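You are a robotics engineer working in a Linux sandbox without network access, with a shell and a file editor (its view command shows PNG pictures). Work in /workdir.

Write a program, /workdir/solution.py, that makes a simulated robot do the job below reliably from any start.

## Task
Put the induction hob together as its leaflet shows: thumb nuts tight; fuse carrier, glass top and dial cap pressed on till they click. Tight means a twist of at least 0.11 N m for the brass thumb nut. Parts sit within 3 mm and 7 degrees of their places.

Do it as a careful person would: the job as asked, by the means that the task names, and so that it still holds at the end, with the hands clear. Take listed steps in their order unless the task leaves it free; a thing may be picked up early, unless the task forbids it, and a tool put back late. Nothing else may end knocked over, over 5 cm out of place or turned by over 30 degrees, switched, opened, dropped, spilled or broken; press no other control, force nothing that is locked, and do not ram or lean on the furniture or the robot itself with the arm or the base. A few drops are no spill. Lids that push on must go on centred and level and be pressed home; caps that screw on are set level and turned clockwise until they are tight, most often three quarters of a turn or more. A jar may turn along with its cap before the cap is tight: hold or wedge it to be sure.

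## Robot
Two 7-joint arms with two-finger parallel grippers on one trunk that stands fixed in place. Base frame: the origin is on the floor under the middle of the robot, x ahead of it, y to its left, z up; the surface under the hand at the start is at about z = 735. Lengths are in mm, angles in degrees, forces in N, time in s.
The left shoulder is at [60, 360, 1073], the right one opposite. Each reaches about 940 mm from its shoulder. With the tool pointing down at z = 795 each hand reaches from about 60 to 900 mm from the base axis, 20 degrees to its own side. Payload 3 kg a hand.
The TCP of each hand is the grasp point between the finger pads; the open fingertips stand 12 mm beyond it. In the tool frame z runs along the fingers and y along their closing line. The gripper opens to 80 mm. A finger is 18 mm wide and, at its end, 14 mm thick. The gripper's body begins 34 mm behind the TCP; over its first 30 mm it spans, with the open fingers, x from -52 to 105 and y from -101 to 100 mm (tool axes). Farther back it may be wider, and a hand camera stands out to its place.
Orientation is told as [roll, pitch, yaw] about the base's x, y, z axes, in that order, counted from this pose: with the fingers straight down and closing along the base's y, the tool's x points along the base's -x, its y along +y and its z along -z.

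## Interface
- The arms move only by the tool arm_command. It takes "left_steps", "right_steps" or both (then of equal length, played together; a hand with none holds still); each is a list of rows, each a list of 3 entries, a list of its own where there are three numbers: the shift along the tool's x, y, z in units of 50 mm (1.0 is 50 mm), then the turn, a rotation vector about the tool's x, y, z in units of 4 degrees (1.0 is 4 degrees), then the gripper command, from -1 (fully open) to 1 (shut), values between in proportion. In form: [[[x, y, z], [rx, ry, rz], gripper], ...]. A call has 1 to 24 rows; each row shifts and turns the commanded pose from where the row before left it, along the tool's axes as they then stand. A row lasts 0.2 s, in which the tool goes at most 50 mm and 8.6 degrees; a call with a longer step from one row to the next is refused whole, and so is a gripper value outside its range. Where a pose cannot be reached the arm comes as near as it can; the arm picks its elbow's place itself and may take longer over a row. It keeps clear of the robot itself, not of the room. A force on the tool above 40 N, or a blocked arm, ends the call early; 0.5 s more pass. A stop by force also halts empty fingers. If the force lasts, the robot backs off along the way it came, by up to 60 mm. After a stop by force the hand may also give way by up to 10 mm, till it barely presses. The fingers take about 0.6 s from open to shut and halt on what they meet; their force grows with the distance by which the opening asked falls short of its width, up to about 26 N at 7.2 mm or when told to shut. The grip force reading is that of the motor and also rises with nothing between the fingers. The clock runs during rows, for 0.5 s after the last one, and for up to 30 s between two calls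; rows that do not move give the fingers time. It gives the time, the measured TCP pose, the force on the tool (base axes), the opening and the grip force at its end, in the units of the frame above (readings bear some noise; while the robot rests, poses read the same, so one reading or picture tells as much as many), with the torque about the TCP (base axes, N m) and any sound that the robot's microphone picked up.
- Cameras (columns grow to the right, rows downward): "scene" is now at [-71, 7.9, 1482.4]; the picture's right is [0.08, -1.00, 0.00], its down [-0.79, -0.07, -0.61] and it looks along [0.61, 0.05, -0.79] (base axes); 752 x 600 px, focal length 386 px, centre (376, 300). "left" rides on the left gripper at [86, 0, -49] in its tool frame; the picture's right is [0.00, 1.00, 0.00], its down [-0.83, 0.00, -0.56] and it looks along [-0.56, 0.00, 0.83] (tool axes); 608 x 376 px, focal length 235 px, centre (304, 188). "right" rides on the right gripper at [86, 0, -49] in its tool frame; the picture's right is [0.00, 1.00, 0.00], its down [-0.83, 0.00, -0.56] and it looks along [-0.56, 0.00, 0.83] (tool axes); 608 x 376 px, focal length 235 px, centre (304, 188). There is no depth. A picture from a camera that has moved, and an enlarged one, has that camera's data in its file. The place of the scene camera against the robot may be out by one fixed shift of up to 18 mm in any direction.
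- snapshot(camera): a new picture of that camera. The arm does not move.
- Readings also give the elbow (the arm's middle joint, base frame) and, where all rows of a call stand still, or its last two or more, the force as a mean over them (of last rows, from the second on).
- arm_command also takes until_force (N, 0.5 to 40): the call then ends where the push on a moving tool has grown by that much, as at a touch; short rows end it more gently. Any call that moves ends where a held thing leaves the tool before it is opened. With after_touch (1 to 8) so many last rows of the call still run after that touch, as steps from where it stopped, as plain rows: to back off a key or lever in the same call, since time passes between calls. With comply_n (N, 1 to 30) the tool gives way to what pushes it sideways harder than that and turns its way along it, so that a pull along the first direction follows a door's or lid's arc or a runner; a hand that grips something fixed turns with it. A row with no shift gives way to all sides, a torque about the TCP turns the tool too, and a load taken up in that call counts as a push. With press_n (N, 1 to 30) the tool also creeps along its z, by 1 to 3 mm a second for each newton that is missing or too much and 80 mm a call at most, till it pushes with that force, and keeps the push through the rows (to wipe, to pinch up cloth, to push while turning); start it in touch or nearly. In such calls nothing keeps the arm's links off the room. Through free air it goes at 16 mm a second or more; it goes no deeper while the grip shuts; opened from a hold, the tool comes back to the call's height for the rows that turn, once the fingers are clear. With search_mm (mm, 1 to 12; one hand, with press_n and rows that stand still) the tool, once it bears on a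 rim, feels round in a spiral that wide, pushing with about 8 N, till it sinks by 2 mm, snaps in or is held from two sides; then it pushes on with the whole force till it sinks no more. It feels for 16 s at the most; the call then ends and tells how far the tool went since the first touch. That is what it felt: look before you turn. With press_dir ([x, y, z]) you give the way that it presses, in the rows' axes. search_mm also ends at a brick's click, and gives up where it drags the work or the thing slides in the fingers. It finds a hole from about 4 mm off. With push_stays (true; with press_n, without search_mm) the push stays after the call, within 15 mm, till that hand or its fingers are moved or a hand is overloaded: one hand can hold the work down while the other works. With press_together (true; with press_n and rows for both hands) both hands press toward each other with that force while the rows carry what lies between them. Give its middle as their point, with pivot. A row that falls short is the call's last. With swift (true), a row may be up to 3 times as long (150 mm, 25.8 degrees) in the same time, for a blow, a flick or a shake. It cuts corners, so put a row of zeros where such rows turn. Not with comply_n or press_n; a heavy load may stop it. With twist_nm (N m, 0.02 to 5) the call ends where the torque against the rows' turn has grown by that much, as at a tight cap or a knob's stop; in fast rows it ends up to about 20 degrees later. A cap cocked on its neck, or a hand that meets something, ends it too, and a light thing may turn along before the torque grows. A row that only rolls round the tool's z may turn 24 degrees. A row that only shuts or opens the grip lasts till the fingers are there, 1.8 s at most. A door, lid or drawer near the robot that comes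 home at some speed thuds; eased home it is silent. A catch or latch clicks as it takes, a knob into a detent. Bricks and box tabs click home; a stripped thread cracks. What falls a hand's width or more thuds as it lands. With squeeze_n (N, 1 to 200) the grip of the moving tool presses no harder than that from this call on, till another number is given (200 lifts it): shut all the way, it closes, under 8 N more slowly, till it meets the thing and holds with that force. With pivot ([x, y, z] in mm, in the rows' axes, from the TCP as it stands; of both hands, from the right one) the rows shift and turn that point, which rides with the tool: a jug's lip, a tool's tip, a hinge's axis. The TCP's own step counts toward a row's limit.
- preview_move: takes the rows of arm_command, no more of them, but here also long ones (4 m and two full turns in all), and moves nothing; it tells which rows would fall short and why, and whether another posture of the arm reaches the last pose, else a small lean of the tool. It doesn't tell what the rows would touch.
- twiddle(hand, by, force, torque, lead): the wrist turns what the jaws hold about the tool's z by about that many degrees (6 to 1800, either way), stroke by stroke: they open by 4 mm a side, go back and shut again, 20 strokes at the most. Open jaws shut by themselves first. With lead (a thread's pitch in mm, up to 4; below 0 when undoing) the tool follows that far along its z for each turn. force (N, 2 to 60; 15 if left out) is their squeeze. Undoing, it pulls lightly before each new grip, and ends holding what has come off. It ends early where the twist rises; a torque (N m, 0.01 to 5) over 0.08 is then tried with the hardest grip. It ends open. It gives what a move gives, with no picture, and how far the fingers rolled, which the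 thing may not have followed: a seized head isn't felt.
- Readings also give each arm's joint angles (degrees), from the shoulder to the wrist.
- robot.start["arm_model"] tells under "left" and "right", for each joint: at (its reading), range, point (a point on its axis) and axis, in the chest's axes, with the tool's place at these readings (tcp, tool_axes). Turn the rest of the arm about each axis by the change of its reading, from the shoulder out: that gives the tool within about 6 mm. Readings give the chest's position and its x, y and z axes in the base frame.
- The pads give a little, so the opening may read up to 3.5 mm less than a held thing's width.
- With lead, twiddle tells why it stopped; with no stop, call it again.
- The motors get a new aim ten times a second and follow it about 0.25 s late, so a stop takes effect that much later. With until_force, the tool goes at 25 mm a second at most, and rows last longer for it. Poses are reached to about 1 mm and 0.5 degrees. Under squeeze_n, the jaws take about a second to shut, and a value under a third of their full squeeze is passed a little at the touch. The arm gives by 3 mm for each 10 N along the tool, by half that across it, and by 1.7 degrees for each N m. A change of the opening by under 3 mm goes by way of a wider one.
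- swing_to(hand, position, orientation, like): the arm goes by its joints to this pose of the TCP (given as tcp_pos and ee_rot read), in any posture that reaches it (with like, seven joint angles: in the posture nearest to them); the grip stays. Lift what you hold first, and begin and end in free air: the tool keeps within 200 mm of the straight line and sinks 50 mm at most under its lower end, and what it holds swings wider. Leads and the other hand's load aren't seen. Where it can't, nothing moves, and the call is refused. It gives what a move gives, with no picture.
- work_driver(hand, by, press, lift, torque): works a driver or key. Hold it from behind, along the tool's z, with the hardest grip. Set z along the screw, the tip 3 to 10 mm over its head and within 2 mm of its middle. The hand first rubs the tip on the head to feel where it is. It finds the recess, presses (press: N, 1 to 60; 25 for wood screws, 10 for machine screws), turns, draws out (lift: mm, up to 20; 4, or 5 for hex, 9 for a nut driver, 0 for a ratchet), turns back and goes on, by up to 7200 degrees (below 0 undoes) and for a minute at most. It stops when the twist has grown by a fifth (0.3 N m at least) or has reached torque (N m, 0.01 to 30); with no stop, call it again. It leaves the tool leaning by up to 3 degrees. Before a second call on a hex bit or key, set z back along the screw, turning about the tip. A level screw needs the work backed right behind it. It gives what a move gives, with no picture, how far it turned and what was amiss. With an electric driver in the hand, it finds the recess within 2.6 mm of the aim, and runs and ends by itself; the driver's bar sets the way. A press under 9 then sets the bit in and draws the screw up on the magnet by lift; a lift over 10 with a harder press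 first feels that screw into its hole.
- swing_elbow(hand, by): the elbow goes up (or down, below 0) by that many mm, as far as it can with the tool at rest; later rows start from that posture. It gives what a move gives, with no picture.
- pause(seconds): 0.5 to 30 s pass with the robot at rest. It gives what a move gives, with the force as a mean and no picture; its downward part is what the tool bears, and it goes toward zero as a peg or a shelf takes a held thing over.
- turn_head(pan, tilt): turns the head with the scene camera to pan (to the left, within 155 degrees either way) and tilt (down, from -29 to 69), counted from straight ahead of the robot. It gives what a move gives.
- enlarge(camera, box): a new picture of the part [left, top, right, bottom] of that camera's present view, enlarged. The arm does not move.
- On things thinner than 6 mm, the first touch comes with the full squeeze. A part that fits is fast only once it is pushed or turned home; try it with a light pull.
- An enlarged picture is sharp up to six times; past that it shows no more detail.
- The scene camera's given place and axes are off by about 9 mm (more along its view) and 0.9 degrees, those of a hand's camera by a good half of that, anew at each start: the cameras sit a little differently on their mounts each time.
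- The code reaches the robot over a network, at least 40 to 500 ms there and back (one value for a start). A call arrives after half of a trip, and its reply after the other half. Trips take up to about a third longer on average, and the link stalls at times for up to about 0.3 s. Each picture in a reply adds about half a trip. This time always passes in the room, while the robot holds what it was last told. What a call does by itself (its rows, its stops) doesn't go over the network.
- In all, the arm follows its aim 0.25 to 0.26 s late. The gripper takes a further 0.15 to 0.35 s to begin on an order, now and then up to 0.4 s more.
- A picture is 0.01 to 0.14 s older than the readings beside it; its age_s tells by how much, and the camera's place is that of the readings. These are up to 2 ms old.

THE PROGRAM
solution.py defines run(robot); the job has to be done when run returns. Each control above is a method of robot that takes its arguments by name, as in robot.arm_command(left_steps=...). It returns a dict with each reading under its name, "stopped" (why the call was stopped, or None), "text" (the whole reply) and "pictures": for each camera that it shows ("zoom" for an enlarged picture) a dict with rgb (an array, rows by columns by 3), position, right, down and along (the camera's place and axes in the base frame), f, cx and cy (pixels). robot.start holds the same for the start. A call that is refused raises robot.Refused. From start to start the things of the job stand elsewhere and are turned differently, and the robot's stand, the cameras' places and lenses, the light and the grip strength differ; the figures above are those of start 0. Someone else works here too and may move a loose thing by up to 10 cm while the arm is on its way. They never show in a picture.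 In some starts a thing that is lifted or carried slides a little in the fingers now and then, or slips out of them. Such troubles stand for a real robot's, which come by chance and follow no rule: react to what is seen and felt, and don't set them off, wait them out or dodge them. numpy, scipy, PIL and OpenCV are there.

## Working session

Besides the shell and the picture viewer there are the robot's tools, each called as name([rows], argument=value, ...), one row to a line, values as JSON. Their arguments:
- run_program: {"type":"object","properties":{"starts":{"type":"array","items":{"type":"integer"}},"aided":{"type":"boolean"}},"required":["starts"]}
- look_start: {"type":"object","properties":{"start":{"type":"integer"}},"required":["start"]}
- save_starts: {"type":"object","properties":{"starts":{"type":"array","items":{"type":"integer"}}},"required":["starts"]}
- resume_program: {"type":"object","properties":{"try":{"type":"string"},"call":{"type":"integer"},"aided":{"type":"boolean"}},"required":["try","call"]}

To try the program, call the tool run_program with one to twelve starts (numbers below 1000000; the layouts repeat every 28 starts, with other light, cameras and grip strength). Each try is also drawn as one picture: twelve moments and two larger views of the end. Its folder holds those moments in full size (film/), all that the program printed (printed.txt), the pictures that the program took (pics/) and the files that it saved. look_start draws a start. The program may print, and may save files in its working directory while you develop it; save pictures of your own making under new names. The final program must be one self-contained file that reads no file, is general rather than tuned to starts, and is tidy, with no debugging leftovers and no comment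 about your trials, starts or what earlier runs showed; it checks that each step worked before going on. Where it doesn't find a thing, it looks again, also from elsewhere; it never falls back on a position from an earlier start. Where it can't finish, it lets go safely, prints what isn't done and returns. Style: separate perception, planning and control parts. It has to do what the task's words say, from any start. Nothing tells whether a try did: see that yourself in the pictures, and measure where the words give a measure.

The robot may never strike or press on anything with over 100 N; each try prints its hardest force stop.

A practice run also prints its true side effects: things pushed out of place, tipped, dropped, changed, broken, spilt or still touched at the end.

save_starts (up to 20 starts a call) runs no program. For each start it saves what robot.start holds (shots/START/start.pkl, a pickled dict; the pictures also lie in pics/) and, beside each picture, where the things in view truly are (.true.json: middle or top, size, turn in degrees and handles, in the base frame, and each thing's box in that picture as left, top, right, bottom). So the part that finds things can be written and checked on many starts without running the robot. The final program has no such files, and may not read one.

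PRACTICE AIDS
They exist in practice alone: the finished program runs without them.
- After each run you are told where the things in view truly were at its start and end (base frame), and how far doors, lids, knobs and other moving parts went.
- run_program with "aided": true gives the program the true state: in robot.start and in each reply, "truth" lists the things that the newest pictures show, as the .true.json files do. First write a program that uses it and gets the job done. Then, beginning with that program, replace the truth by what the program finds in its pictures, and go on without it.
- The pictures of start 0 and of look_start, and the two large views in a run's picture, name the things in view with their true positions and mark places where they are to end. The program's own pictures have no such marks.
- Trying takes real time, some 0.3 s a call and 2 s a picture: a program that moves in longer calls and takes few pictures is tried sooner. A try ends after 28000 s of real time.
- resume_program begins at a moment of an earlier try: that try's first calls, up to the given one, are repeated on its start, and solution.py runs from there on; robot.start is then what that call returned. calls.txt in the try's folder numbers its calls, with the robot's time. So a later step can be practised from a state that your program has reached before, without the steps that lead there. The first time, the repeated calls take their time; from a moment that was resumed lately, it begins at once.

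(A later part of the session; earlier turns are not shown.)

```bash
cd /workdir; ls; wc -l src/*.py dev/*.py; cat lg.sh build.sh
```

```text
__pycache__
build.sh
dev
lg.sh
pics
res.sh
runs
shots
solution.py
src
start0
tmp
   118 src/a_geometry.py
   176 src/b_shapes.py
   178 src/c_models.py
    87 src/c_parts.py
   238 src/d_vision.py
   330 src/e_find.py
    73 src/e_scene.py
   109 src/f_reach.py
   137 src/g_relief.py
   267 src/h_plan.py
   190 src/k_hand.py
   172 src/l_look.py
   196 src/m_handle.py
   125 src/n_pair.py
   170 src/z_job.py
    11 dev/cal0.py
    11 dev/cal1.py
    14 dev/cal2.py
    12 dev/chk.py
    29 dev/core.py
     7 dev/det0.py
    10 dev/det1.py
    26 dev/det2.py
     6 dev/det3.py
    17 dev/det4.py
    55 dev/dims.py
    17 dev/hand.py
    98 dev/harness.py
    10 dev/iktest.py
    68 dev/lib0.py
    16 dev/mont.py
    11 dev/prep.py
     9 dev/reachstat.py
    39 dev/rp.py
    39 dev/sfm.py
    54 dev/survey.py
    43 dev/sv.py
    27 dev/t1.py
    15 dev/t2.py
    35 dev/t3.py
    17 dev/t4.py
     6 dev/t5.py
    15 dev/t6.py
    10 dev/t7.py
    24 dev/tones.py
    28 dev/topview.py
    28 dev/tri.py
  3373 total
#!/bin/sh
# usage: lg.sh RUN [from-call [to-call]] : key lines of a log
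grep -E "missing|TROUBLE|GIVE|lower ->|error ->|grasp|FIT-FAIL|heard|find_again|press |set_down|reach|swing|twidd|shift_gl|clear_|Error|cpu" /workdir/runs/$1/log.txt | awk -v a=${2:-0} -v b=${3:-99999} '{n=substr($1,2)+0; if(n>=a&&n<=b||$1!~/^\[/)print}' | sed 's/ vs truth / T/; s/ skew 0//; s/ tilt 0$//' | cut -c1-${W:-150}
#!/bin/sh
# usage: build.sh [extra files appended after the modules]
cd /workdir; cat src/*.py "$@" > solution.py; python3 -m py_compile solution.py && wc -l solution.py
```

```bash
cd /workdir; cat src/a_geometry.py src/b_shapes.py src/c_models.py src/c_parts.py
```

```text
"""Assembles an induction hob with a two-armed robot.

The file has five parts: geometry, the shapes of the things, perception, planning and control.
The job itself, in the leaflet's order, comes last. Lengths are in mm and angles in degrees.
"""
import collections
import contextlib
import functools
import itertools
from dataclasses import dataclass, field

import cv2
import numpy as np
from scipy import fft, ndimage
from scipy.spatial import ConvexHull
from scipy.spatial.transform import Rotation

# ======================================================================================
# Geometry. A pose is a 4 x 4 matrix.
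# ======================================================================================

UP = np.array([0.0, 0.0, 1.0])
TOOL_DOWN = np.diag([-1.0, 1.0, -1.0])


def pose_of(position=(0, 0, 0), rotation=None):
    pose = np.eye(4)
    pose[:3, 3] = position
    if rotation is not None:
        pose[:3, :3] = rotation
    return pose


def turn(axis, degrees):
    """Rotation matrix about 'x', 'y' or 'z'."""
    c, s = np.cos(np.radians(degrees)), np.sin(np.radians(degrees))
    return np.array({"x": [[1, 0, 0], [0, c, -s], [0, s, c]],
                     "y": [[c, 0, s], [0, 1, 0], [-s, 0, c]],
                     "z": [[c, -s, 0], [s, c, 0], [0, 0, 1]]}[axis], float)


def flat_pose(x, y, z, yaw=0.0):
    return pose_of((x, y, z), turn("z", yaw))


def from_rotvec(radians):
    return Rotation.from_rotvec(radians).as_matrix()


def to_rotvec(rotation):
    return Rotation.from_matrix(rotation).as_rotvec()


def inverse(pose):
    return pose_of(-pose[:3, :3].T @ pose[:3, 3], pose[:3, :3].T)


def squared(pose):
    """The pose without the rounding errors that its axes have gathered."""
    left, _, right = np.linalg.svd(pose[:3, :3])
    return pose_of(pose[:3, 3], left @ right)


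def apply(pose, points):
    return np.asarray(points, float) @ pose[:3, :3].T + pose[:3, 3]


def shifted(pose, shift):
    return pose_of(pose[:3, 3] + shift, pose[:3, :3])


def raised(pose, height):
    return shifted(pose, height * UP)


def unit(vectors):
    vectors = np.asarray(vectors, float)
    return vectors / np.maximum(np.linalg.norm(vectors, axis=-1, keepdims=True), 1e-9)


def heading(degrees):
    return np.array([np.cos(np.radians(degrees)), np.sin(np.radians(degrees)), 0.0])


def bearing(vector):
    return float(np.degrees(np.arctan2(vector[1], vector[0])))


def yaw_of(pose):
    return bearing(pose[:3, 0])


def tilt_of(pose):
    return float(np.degrees(np.arccos(np.clip(pose[2, 2], -1, 1))))


def wrap(degrees, period=360.0):
    return (degrees + period / 2) % period - period / 2


def distance(a, b):
    return float(np.linalg.norm(a[:3, 3] - b[:3, 3]))


def angle_between(a, b):
    return float(np.degrees(np.arccos(np.clip((np.trace(a[:3, :3].T @ b[:3, :3]) - 1) / 2, -1, 1))))


def blend(a, b, share):
    rotvec = to_rotvec(a[:3, :3].T @ b[:3, :3])
    return pose_of(a[:3, 3] + share * (b[:3, 3] - a[:3, 3]), a[:3, :3] @ from_rotvec(share * rotvec))


def spaced(low, high, step):
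    """Evenly spread values that keep half a step from both ends."""
    count = max(1, int(round(abs(high - low) / step)))
    return low + (np.arange(count) + 0.5) / count * (high - low)


# ======================================================================================
# Shapes. Each thing is a set of boxes and upright cylinders; z = 0 is its lowest point.
# ======================================================================================

@dataclass
class Solid:
    """A box or a cylinder. A flat one is a hole or a print: it has an outline but no bulk."""
    pose: np.ndarray
    half: np.ndarray
    tone: str
    round: bool = False
    bevel: float = 0.0

    @property
    def flat(self):
        return self.half[2] == 0

    def corners(self):
        rim = [heading(a)[:2] for a in range(0, 360, 15)] if self.round else itertools.product((1, -1), repeat=2)
        return apply(self.pose, np.array([(x, y, z) for x, y in rim for z in (1, -1)]) * self.half)

    def gap(self, points):
        """Distance of points from the solid, below zero inside it."""
        local = (points - self.pose[:3, 3]) @ self.pose[:3, :3]
        over = np.abs(local) - self.half
        if self.round:
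            over = np.stack([np.hypot(local[..., 0], local[..., 1]) - self.half[0], over[..., 2]], -1)
        return np.linalg.norm(np.maximum(over, 0), axis=-1) + np.minimum(over.max(-1), 0)

    def hides(self, points, eye, shrink=0.15):
        """Which of the points the solid hides from the eye."""
        start = (points - self.pose[:3, 3]) @ self.pose[:3, :3]
        way = (eye - self.pose[:3, 3]) @ self.pose[:3, :3] - start
        way[np.abs(way) < 1e-9] = 1e-9
        half = np.maximum(self.half - shrink, 0.01)
        one, other = (-half - start) / way, (half - start) / way
        enter, leave = np.minimum(one, other), np.maximum(one, other)
        if self.round:
            a = (way[:, :2] ** 2).sum(1)
            b = (way[:, :2] * start[:, :2]).sum(1)
            root = b * b - a * ((start[:, :2] ** 2).sum(1) - half[0] ** 2)
            span = np.where(root > 0, np.sqrt(np.abs(root)), -1e9)
            enter[:, :2], leave[:, :2] = ((-b - span) / a)[:, None], ((-b + span) / a)[:, None]
        return np.maximum(enter.max(1), 0) < np.minimum(leave.min(1), 1)

    def edges(self, step):
        """Points along the edges, with the normals of the two faces that meet there."""
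        rows = []
        if self.round:
            for angle in spaced(0, 360, min(30, np.degrees(step / self.half[0]))):
                out = heading(angle)
                for side in (1,) if self.flat else (1, -1):
                    rows.append((out * self.half[0] + side * self.half[2] * UP, side * UP, out))
        else:
            axes = np.eye(3)
            for along, a, b in ((0, 2, 1), (1, 2, 0)) + (() if self.flat else ((2, 0, 1),)):
                for sign_a, sign_b in itertools.product((1,) if self.flat else (1, -1), (1, -1)):
                    corner = sign_a * self.half[a] * axes[a] + sign_b * self.half[b] * axes[b]
                    rows += [(corner + t * axes[along], sign_a * axes[a], sign_b * axes[b])
                             for t in spaced(-self.half[along], self.half[along], step)]
        points, first, second = np.array(rows).transpose(1, 0, 2)
        return apply(self.pose, points), first @ self.pose[:3, :3].T, second @ self.pose[:3, :3].T

    def skin(self, step):
        """Points spread over the faces, with their normals."""
        hx, hy, hz = self.half
        rows = [((x, y, side * hz), side * UP) for side in ((1,) if self.flat else (1, -1))
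                for x in spaced(-hx, hx, step) for y in spaced(-hy, hy, step)
                if not self.round or np.hypot(x, y) < hx]
        for z in () if self.flat else spaced(-hz, hz, step):
            if self.round:
                rows += [(heading(a) * hx + z * UP, heading(a))
                         for a in spaced(0, 360, min(90, np.degrees(step / hx)))]
            else:
                rows += [((s * hx, y, z), (s, 0, 0)) for s in (1, -1) for y in spaced(-hy, hy, step)]
                rows += [((x, s * hy, z), (0, s, 0)) for s in (1, -1) for x in spaced(-hx, hx, step)]
        points, normals = np.array(rows, float).transpose(1, 0, 2)
        return apply(self.pose, points), normals @ self.pose[:3, :3].T


def box(x0, x1, y0, y1, z0, z1, tone, bevel=0.4, frame=None):
    pose = pose_of(((x0 + x1) / 2, (y0 + y1) / 2, (z0 + z1) / 2))
    half = np.abs([x1 - x0, y1 - y0, z1 - z0]) / 2
    return Solid(pose if frame is None else frame @ pose, half, tone, False, bevel)


def rod(x, y, radius, z0, z1, tone, bevel=0.0):
    return Solid(pose_of((x, y, (z0 + z1) / 2)), np.array([radius, radius, (z1 - z0) / 2]), tone, True, bevel)


def disc(x, y, radius, z, tone="hole"):
    return rod(x, y, radius, z, z, tone)


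def patch(x0, x1, y0, y1, z, tone):
    return box(x0, x1, y0, y1, z, z, tone, 0.0)


class Shape:
    """The solids of a thing, with sample points on their visible edges and faces."""

    def __init__(self, solids, step):
        self.solids, self.step = solids, step
        self.bulk = [s for s in solids if not s.flat]
        parts = [self._true_edges(index, solid) for index, solid in enumerate(solids)]
        self.edge, self.first, self.second, self.bevel, self.weight, self.owner = map(np.concatenate, zip(*parts))
        parts = [self._true_skin(solid) for solid in solids]
        self.skin, self.normal, self.tone = map(np.concatenate, zip(*parts))
        self.cloud = np.vstack([self.edge, self.skin])
        self.corners = np.vstack([solid.corners for solid in solids])
        ends = np.cumsum([0] + [len(solid.corners) for solid in solids])
        self.parts = [slice(*pair) for pair in zip(ends, ends[1:])]
        self.hull = self.corners[ConvexHull(self.corners).vertices]
        self.tones = sorted({solid.tone for solid in solids} - {"hole"})
        self.low, self.high = self.cloud.min(0), self.cloud.max(0)
        self.centre = (self.low + self.high) / 2
        self.radius = float(np.linalg.norm(self.cloud - self.centre, axis=1).max())

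    def gap(self, points):
        return np.min([solid.gap(points) for solid in self.bulk], axis=0)

    def hides(self, points, eye):
        return np.any([solid.hides(points, eye) for solid in self.bulk], axis=0)

    def _true_edges(self, index, solid):
        """Drops the edges that lie inside the thing or between faces that look alike."""
        points, first, second = solid.edges(self.step)
        if solid.flat:
            keep = self.gap(points + 0.3 * first) > 0
            weight = np.full(len(points), 0.6 if solid.tone == "hole" else 1.0)
            bevel = np.full(len(points), -1.0)
        else:
            a, b, both = (self.gap(points + 0.1 * way) < 0
                          for way in (first - second, second - first, first + second))
            convex, hollow = ~(a | b | both), both & (a ^ b)
            keep, weight = convex | hollow, np.where(convex, 1.0, 0.6)
            bevel = np.where(convex, solid.bevel, -1.0)
        return tuple(v[keep] for v in (points, first, second, bevel, weight, np.full(len(points), index)))

    def _true_skin(self, solid):
        points, normals = solid.skin(2.2 * self.step)
        keep = self.gap(points + 0.2 * normals) > 0
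        for other in self.solids:
            if other.flat and other is not solid:
                keep &= other.gap(points) > 0.3
        return points[keep], normals[keep], np.full(keep.sum(), solid.tone, dtype="U8")

    def outline(self, eye):
        """The edges as seen from the eye: points, tangents, weights and the solid of each."""
        sight = unit(eye - self.edge)
        facing_a, facing_b = (sight * self.first).sum(1), (sight * self.second).sum(1)
        tangent = np.cross(self.first, self.second)
        rim = (facing_a > 0) != (facing_b > 0)
        middle = self.first + self.second
        across = unit(np.cross(tangent, sight))
        across *= np.sign((across * middle).sum(1, keepdims=True))
        inset = np.where(rim[:, None], across, unit(middle)) - middle
        points = self.edge + np.maximum(self.bevel, 0)[:, None] * inset
        weight = self.weight * np.where(rim | (self.bevel < 0), 1.0, 0.4)
        seen = (facing_a > 0.05) | ((facing_b > 0.05) & (self.bevel >= 0)) | (self.bevel < 0)
        rows = [(self.edge[seen], points[seen], tangent[seen], weight[seen], self.owner[seen])]
        for index, solid in enumerate(self.solids):
            away = (eye - solid.pose[:3, 3])[:2]
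            if solid.round and not solid.flat and np.linalg.norm(away) > 1.5 * solid.half[0]:
                spread = np.degrees(np.arccos(solid.half[0] / np.linalg.norm(away)))
                flank = np.array([solid.pose[:3, 3] + heading(bearing(away) + side * spread) * solid.half[0] + z * UP
                                  for side in (1, -1) for z in spaced(-solid.half[2], solid.half[2], self.step)])
                share = min(1.0, 2 * np.linalg.norm(away) / np.linalg.norm(eye - solid.pose[:3, 3]))
                rows.append((flank, flank, np.tile(UP, (len(flank), 1)), np.full(len(flank), share),
                             np.full(len(flank), index)))
        corner, *rest = map(np.concatenate, zip(*rows))
        seen = ~self.hides(corner, eye)
        return tuple(v[seen] for v in rest)


COIL_AT = np.array([-28.0, 0.0])
EARS = (25.0, 180.0, -70.0)
STUDS = [COIL_AT + 92 * heading(angle)[:2] for angle in EARS]


def base_solids():
    wall = dict(tone="dark", bevel=0.8)
    solids = [box(-146, 146, -108, 108, 4, 7, **wall),
              box(-146, 146, -108, -105, 7, 44, **wall), box(143, 146, -105, 105, 7, 44, **wall),
              box(-146, 56.8, 105, 108, 7, 44, **wall), box(83.2, 146, 105, 108, 7, 44, **wall),
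              box(56.8, 83.2, 105, 108, 7, 16, **wall),
              box(-146, -143, -105, -90.2, 7, 44, **wall), box(-146, -143, -19.8, 105, 7, 44, **wall),
              box(-146, -143, -90.2, -19.8, 7, 11.5, **wall),
              rod(45, -35, 1.2, 8.5, 22, "metal"), rod(45, -35, 6, 7, 8.5, "dark"),
              disc(45, -35, 48, 19, "dark"), disc(45, -35, 45.4, 19, "dark")]
    for x, y in STUDS:
        solids += [rod(x, y, 6.2, 7, 38, "dark"), rod(x, y, 2, 38, 52, "white", 1.0)]
    for y in (-72, 60):
        solids += [box(108, 134, y - 5, y + 5, 7, 44, "dark"), rod(121, y, 2.1, 44, 52, "white", 1.5)]
    for x in (-11, 101):
        solids += [box(x - 5, x + 5, -44, -26, 7, 25.5, "dark"), rod(x, -35, 2.1, 25.5, 33.5, "white", 1.5)]
    for x in (-44, -92):
        solids.append(rod(x, 6, 2.1, 7, 16.5, "white", 1.5))
    for x, y, pin in ((-119, 35, True), (19, 91, True), (19, 35, False), (-119, 91, False)):
        solids += [rod(x, y, 4.5, 7, 12, "dark")] + [rod(x, y, 2.1, 12, 19.3, "white", 1.5)] * pin
    return solids


def rotor_solids():
    solids = [rod(0, 0, 15, 0, 16, "grey"), disc(0, 0, 2.3, 16)]
    for k, side in itertools.product(range(7), (1, -1)):
        frame = pose_of((0, 0, 4.5), turn("z", k * 360 / 7) @ turn("x", 25) @ turn("z", 11 * side))
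        solids.append(box(14, 42.5, -7 * side, 1.4 * side, -0.5, 0.5, "grey", 0, frame))
    return solids


def bracket_solids():
    return [box(-63, 63, -10, 10, 0, 4, "dark"), rod(0, 0, 17, 0, 12, "dark", 1.2), disc(0, 0, 13, 12.2, "white"),
            disc(-56, 0, 2.5, 4), disc(56, 0, 2.5, 4)]


def guide_solids():
    return [box(-36, 36, -9, 9, 0, 3, "white"), box(-36, 36, 5, 9, 3, 27, "white"),
            disc(-24, -2, 2.5, 3), disc(24, -2, 2.5, 3)]


def main_board_solids():
    return [box(-75, 75, -35, 35, 0, 2, "yellow", 0), box(-32.5, 1, -22.5, -5, 2, 23.2, "dark", 1.2),
            box(17.2, 51, 15.7, 28.2, 2, 19.5, "dark", 1.2), box(-61.7, -43.5, -20, -4, 2, 16, "wood", 1.0),
            rod(-38, -28, 4, 2, 13, "dark"), rod(-3.6, 19.6, 11.5, 2, 9.2, "copper", 4),
            box(-58.5, -21.5, 12.4, 15.5, 2, 9, "white"), box(-58.5, -21.5, 28.5, 31.6, 2, 9, "white"),
            box(-58.5, -55.5, 15.5, 28.5, 2, 9, "white"), box(-24.5, -21.5, 15.5, 28.5, 2, 9, "white"),
            disc(69, 28, 3.1, 2), disc(-69, -28, 3.1, 2), disc(16, -12, 2.4, 2), disc(56, -12, 2.4, 2)]


def fuse_solids():
    return [box(-15, 15, -6, 6, 0, 19, "red", 0.8), patch(-10, 10, -2, 2, 19.2, "white")]


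def sink_solids():
    solids = [box(-28, 28, -17, 17, 6, 11, "metal"), rod(-20, 0, 1.8, 0, 6, "metal"), rod(20, 0, 1.8, 0, 6, "metal")]
    return solids + [box(x - 1.15, x + 1.15, -17, 17, 11, 27, "metal") for x in np.linspace(-26.9, 26.9, 8)]


def grille_solids():
    return [box(-1.9, 1.9, -34.6, 34.6, 0, 24, "grey")] + [
        box(1.9 * sx, 6 * sx, 30 * sy, 40 * sy, 0, 24, "grey", 0.8) for sx in (1, -1) for sy in (1, -1)]


def inlet_solids():
    return [box(-16.6, 16.6, -11.5, 4.5, 0, 20, "grey", 0.8), box(-12.7, 12.7, 4.5, 8.3, 0, 20, "grey"),
            box(-16.6, 16.6, 8.3, 11.5, 0, 20, "grey", 0.8),
            box(-7.4, -6.6, -8.2, -3.2, 20, 21.5, "brass", 0), box(6.6, 7.4, -8.2, -3.2, 20, 21.5, "brass", 0)]


def coil_solids():
    solids = [rod(0, 0, 78, 0, 8, "dark", 0.5), disc(0, 0, 74.8, 8, "copper"),
              rod(0, 0, 17, 8, 17, "dark"), disc(0, 0, 7.5, 17)]
    for angle in EARS:
        solids += [box(76, 101, -8, 8, 0, 4, "dark", frame=flat_pose(0, 0, 0, angle)),
                   disc(*92 * heading(angle)[:2], 2.4, 4)]
    return solids + [box(17, 75, -6.3, 6.3, 8, 8.3, "dark", 0, flat_pose(0, 0, 0, 60 * k)) for k in range(6)]


def sensor_solids():
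    return [rod(0, 0, 11, 9, 16.6, "white"), rod(0, 0, 7, 0, 9, "white"), disc(0, 0, 7, 16.9, "metal")]


def nut_solids():
    return [rod(0, 0, 9, 0, 12, "brass"), disc(0, 0, 2.3, 12)]


def key_board_solids():
    return [box(-17, 17, -85, 85, 0, 2, "green", 0), box(-8, 8, -18, 2, 2, 13, "white", 0.8),
            box(-8, 8, -50, -34, 2, 13, "metal"), rod(0, -42, 3, 13, 34.5, "metal", 1.5),
            disc(0, 60, 3, 2), disc(0, -72, 3, 2), disc(0, 44, 1.7, 2), disc(0, 16, 1.7, 2)]


def display_solids():
    return [box(-9.8, 9.8, -18.8, 18.8, 5.8, 18, "white", 0.3), patch(-9.5, 9.5, -18.5, 18.5, 18, "red"),
            rod(0, -14, 1.2, 0, 5.8, "metal"), rod(0, 14, 1.2, 0, 5.8, "metal")]


def glass_solids():
    return [box(-156.2, 156.2, -118.1, 118.1, 0, 30.5, "grey", 0.5), patch(-143, 143, -105, 105, 30.5, "glass"),
            disc(121, -42, 4.7, 30.5), patch(110, 132, 10.5, 48.7, 30.5, "glass"), disc(-28, 0, 82.6, 30.5, "glass")]


def cap_solids():
    return [rod(0, 0, 16.2, 0, 14.6, "metal", 0.3), rod(0, 0, 14.5, 14.6, 16.2, "metal")]


def rack_solids():
    return [box(-95, 95, -25, 25, 0, 10, "wood", 0.6), disc(54.5, 0, 7.5, 10), disc(-1, -14, 1.8, 10), disc(-1, 14, 1.8, 10)]


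def rest_solids():
    return [box(x - 10, x + 10, -122, 122, 0, 28, "wood") for x in (-80, 80)] + [box(-70, 70, -14, 14, 0, 9, "wood")]


def leaflet_solids():
    """The leaning sheet and its foot; x runs along the lower edge and y to the back."""
    return [box(-210, 210, -1, 1, 0, 298, "print", 0, pose_of((0, -95.5, 0), turn("x", -28))),
            box(-210, 210, -90, 96.5, 0, 2, "white", 0)]


def column_solids():
    """The robot's arm up to its shoulder."""
    return [rod(0, 0, 100, 0, 420, "white")]


def ring_solids():
    """The ring printed on the glass: an edge with no other near it."""
    return [rod(-28, 0, 82.6, 30.1, 30.5, "glass")]


def gripper_solids(opening):
    """The hand in its tool frame: body, cable box, camera and its arm, then the two fingers."""
    solids = [box(-21, 21, -102, 102, -112, -35, "white"), box(-53, -21, -17, 17, -82, -43, "dark"),
              box(-17, 17, -20, 20, -31, 0, "dark", frame=pose_of((86, 0, -54), turn("y", -34))),
              box(20, 85, -8, 8, -100, -68, "dark")]
    for side in (1, -1):
        inner = side * opening / 2
        slant = pose_of((0, inner + side * 10.5, -6.5), turn("x", side * 31))
        solids += [box(-9, 9, inner, inner + side * 14, -6.5, 11.7, "dark"),
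                   box(-10, 10, -4, 4, -22, 0, "white", frame=slant),
                   box(-10.5, 10.5, inner + side * 10, inner + side * 27, -35, -23, "white")]
    return solids


SHAPES = {name: Shape(build(), step) for name, build, step in (
    ("base", base_solids, 3.0), ("rotor", rotor_solids, 2.0), ("bracket", bracket_solids, 2.0),
    ("guide", guide_solids, 1.6), ("main board", main_board_solids, 2.0), ("fuse", fuse_solids, 1.0),
    ("sink", sink_solids, 2.0), ("grille", grille_solids, 1.5), ("inlet", inlet_solids, 1.0),
    ("coil", coil_solids, 3.0), ("sensor", sensor_solids, 1.0), ("nut", nut_solids, 0.8),
    ("key board", key_board_solids, 2.0), ("display", display_solids, 1.2), ("glass", glass_solids, 4.0),
    ("cap", cap_solids, 1.2), ("rack", rack_solids, 3.0),
    ("rest", rest_solids, 4.0), ("leaflet", leaflet_solids, 8.0), ("column", column_solids, 30.0),
    ("ring", ring_solids, 4.0))}

# The least turn about its upright axis that leaves a thing as it was; 0 for round things.
SYMMETRY = {"rotor": 360 / 7, "bracket": 180, "fuse": 180, "sink": 180, "grille": 180, "display": 180, "rest": 180,
            "sensor": 0, "nut": 0, "cap": 0}


@functools.lru_cache(maxsize=None)
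def hand_shape(opening):
    return Shape(gripper_solids(opening)[4:], 2.0)


@functools.lru_cache(maxsize=None)
def hand_points(opening):
    """Points over the hand: dense on the fingers, sparse on the rest."""
    clouds = [np.vstack([solid.corners, solid.edges(step)[0], solid.skin(step)[0]])
              for solid in gripper_solids(opening) for step in [3.0 if solid.half.max() < 15 else 7.0]]
    points = np.vstack(clouds)
    return points[points[:, 2] > -100]


@dataclass(frozen=True)
class Handle:
    """Where a thing can be gripped: the middle, the heights of the fingertips and of its top, and its width."""
    x: float
    y: float
    tips: float
    top: float
    width: float
    closing: float = None  # bearing of the closing line; None where it is round
    short: float = 0.0  # how far above its seat the thing has to be let go


HANDLES = {
    "base": [Handle(*(np.array([45, -35]) + 46.7 * heading(a)[:2]), 8.2, 19, 2.6, a) for a in (142, 132, 152, 122, 162)],
    "guide": [Handle(0, 7, 10, 27, 4, 90), Handle(0, 7, 10, 27, 72, 0)],
    "rotor": [Handle(0, 0, 9.3, 16, 30)],
    "bracket": [Handle(0, 0, 2, 12, 34, 90), Handle(0, 0, 5.2, 12, 34)],
    "main board": [Handle(-13, -13.75, 10.5, 23.2, 17.5, 90)],
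    "fuse": [Handle(0, 0, 9, 19, 30, 0), Handle(0, 0, 9, 19, 12, 90)],
    "sink": [Handle(0, 0, 21, 27, 34, 90, 3.3), Handle(0, 0, 12, 27, 56, 0), Handle(0, 0, 12, 27, 34, 90)],
    "grille": [Handle(0, 0, 8, 24, 3.8, 0)],
    "inlet": [Handle(0, 0, 5, 20, 23, 90), Handle(0, -6, 5, 20, 33.2, 0)],
    "coil": [Handle(0, 0, 9.3, 17, 34)],
    "sensor": [Handle(0, 0, 10, 16.6, 22)],
    "nut": [Handle(0, 0, 5.3, 12, 18)],
    "key board": [Handle(0, -8, 3.5, 13, 16, 0)],
    "display": [Handle(0, 0, 8, 18, 19.6, 0), Handle(0, 0, 14.4, 18, 37.6, 90, 3.5)],
    "cap": [Handle(0, 0, 4, 15, 32.4)]}


@dataclass(frozen=True, eq=False)
class Seat:
    """A part's place on its parent."""
    kind: str
    parent: str
    pose: np.ndarray
    entry: float  # the height above that place at which the two first meet
    fastening: str = None  # "click" or "thread"

    @property
    def lean(self):
        """How far the tool may lean while it puts the part on."""
        return {"thread": 0, "click": 19}.get(self.fastening, 28)

    def poses(self, parent_pose):
        """All the poses in which the part sits right."""
        period = SYMMETRY.get(self.kind, 360)
        angles = (0,) if period == 360 else (0, 180) if period == 180 else range(0, 360, 30)
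        return [parent_pose @ self.pose @ flat_pose(0, 0, 0, angle) for angle in angles]

    def nearest(self, parent_pose, pose):
        """Of the poses in which the part sits right, the one nearest to the given pose."""
        place, period = parent_pose @ self.pose, SYMMETRY.get(self.kind, 360)
        yaw = yaw_of(inverse(place) @ pose)
        return place @ flat_pose(0, 0, 0, yaw if period < 90 else yaw - wrap(yaw, period))


LEAFLET = [Seat("guide", "base", pose_of((-68, 8, 7)), 9.5),
           Seat("rotor", "base", pose_of((45, -35, 8.5)), 13.5),
           Seat("bracket", "base", pose_of((45, -35, 25.5)), 8),
           Seat("main board", "base", pose_of((-50, 63, 12)), 7.3),
           Seat("fuse", "main board", pose_of((-40, 22, 2)), 7, "click"),
           Seat("sink", "main board", pose_of((36, -12, -4)), 6),
           Seat("grille", "base", pose_of((-144.5, -55, 11.5)), 32.5),
           Seat("inlet", "base", pose_of((70, 100.1, 16)), 28),
           Seat("coil", "base", pose_of((*COIL_AT, 38)), 14),
           Seat("sensor", "coil", pose_of((0, 0, 8)), 9),
           *(Seat("nut", "base", pose_of((*stud, 42)), 10, "thread") for stud in STUDS),
           Seat("key board", "base", pose_of((121, 0, 44)), 8),
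           Seat("display", "key board", pose_of((0, 30, -3.8)), 5.8),
           Seat("glass", "base", pose_of((0, 0, 37.3)), 16, "click"),
           Seat("cap", "key board", pose_of((0, -42, 25)), 9.5, "click")]


def attitudes(kind):
    """The ways in which a part may stand; those on a row of pegs may also lean to either side."""
    axis, angle = {"sink": ("x", 20), "display": ("y", 31)}.get(kind, (None, 0))
    return [np.eye(3)] + ([turn(axis, angle)] if axis else [])


def lookalikes(kind):
    """The changes of pose after which a part looks much the same."""
    if kind == "sink":
        return [pose_of((pitch, 0, 0)) for pitch in (-7.7, 7.7)]
    return [flat_pose(0, 0, 0, 180)] if kind in ("inlet", "guide") else []
```

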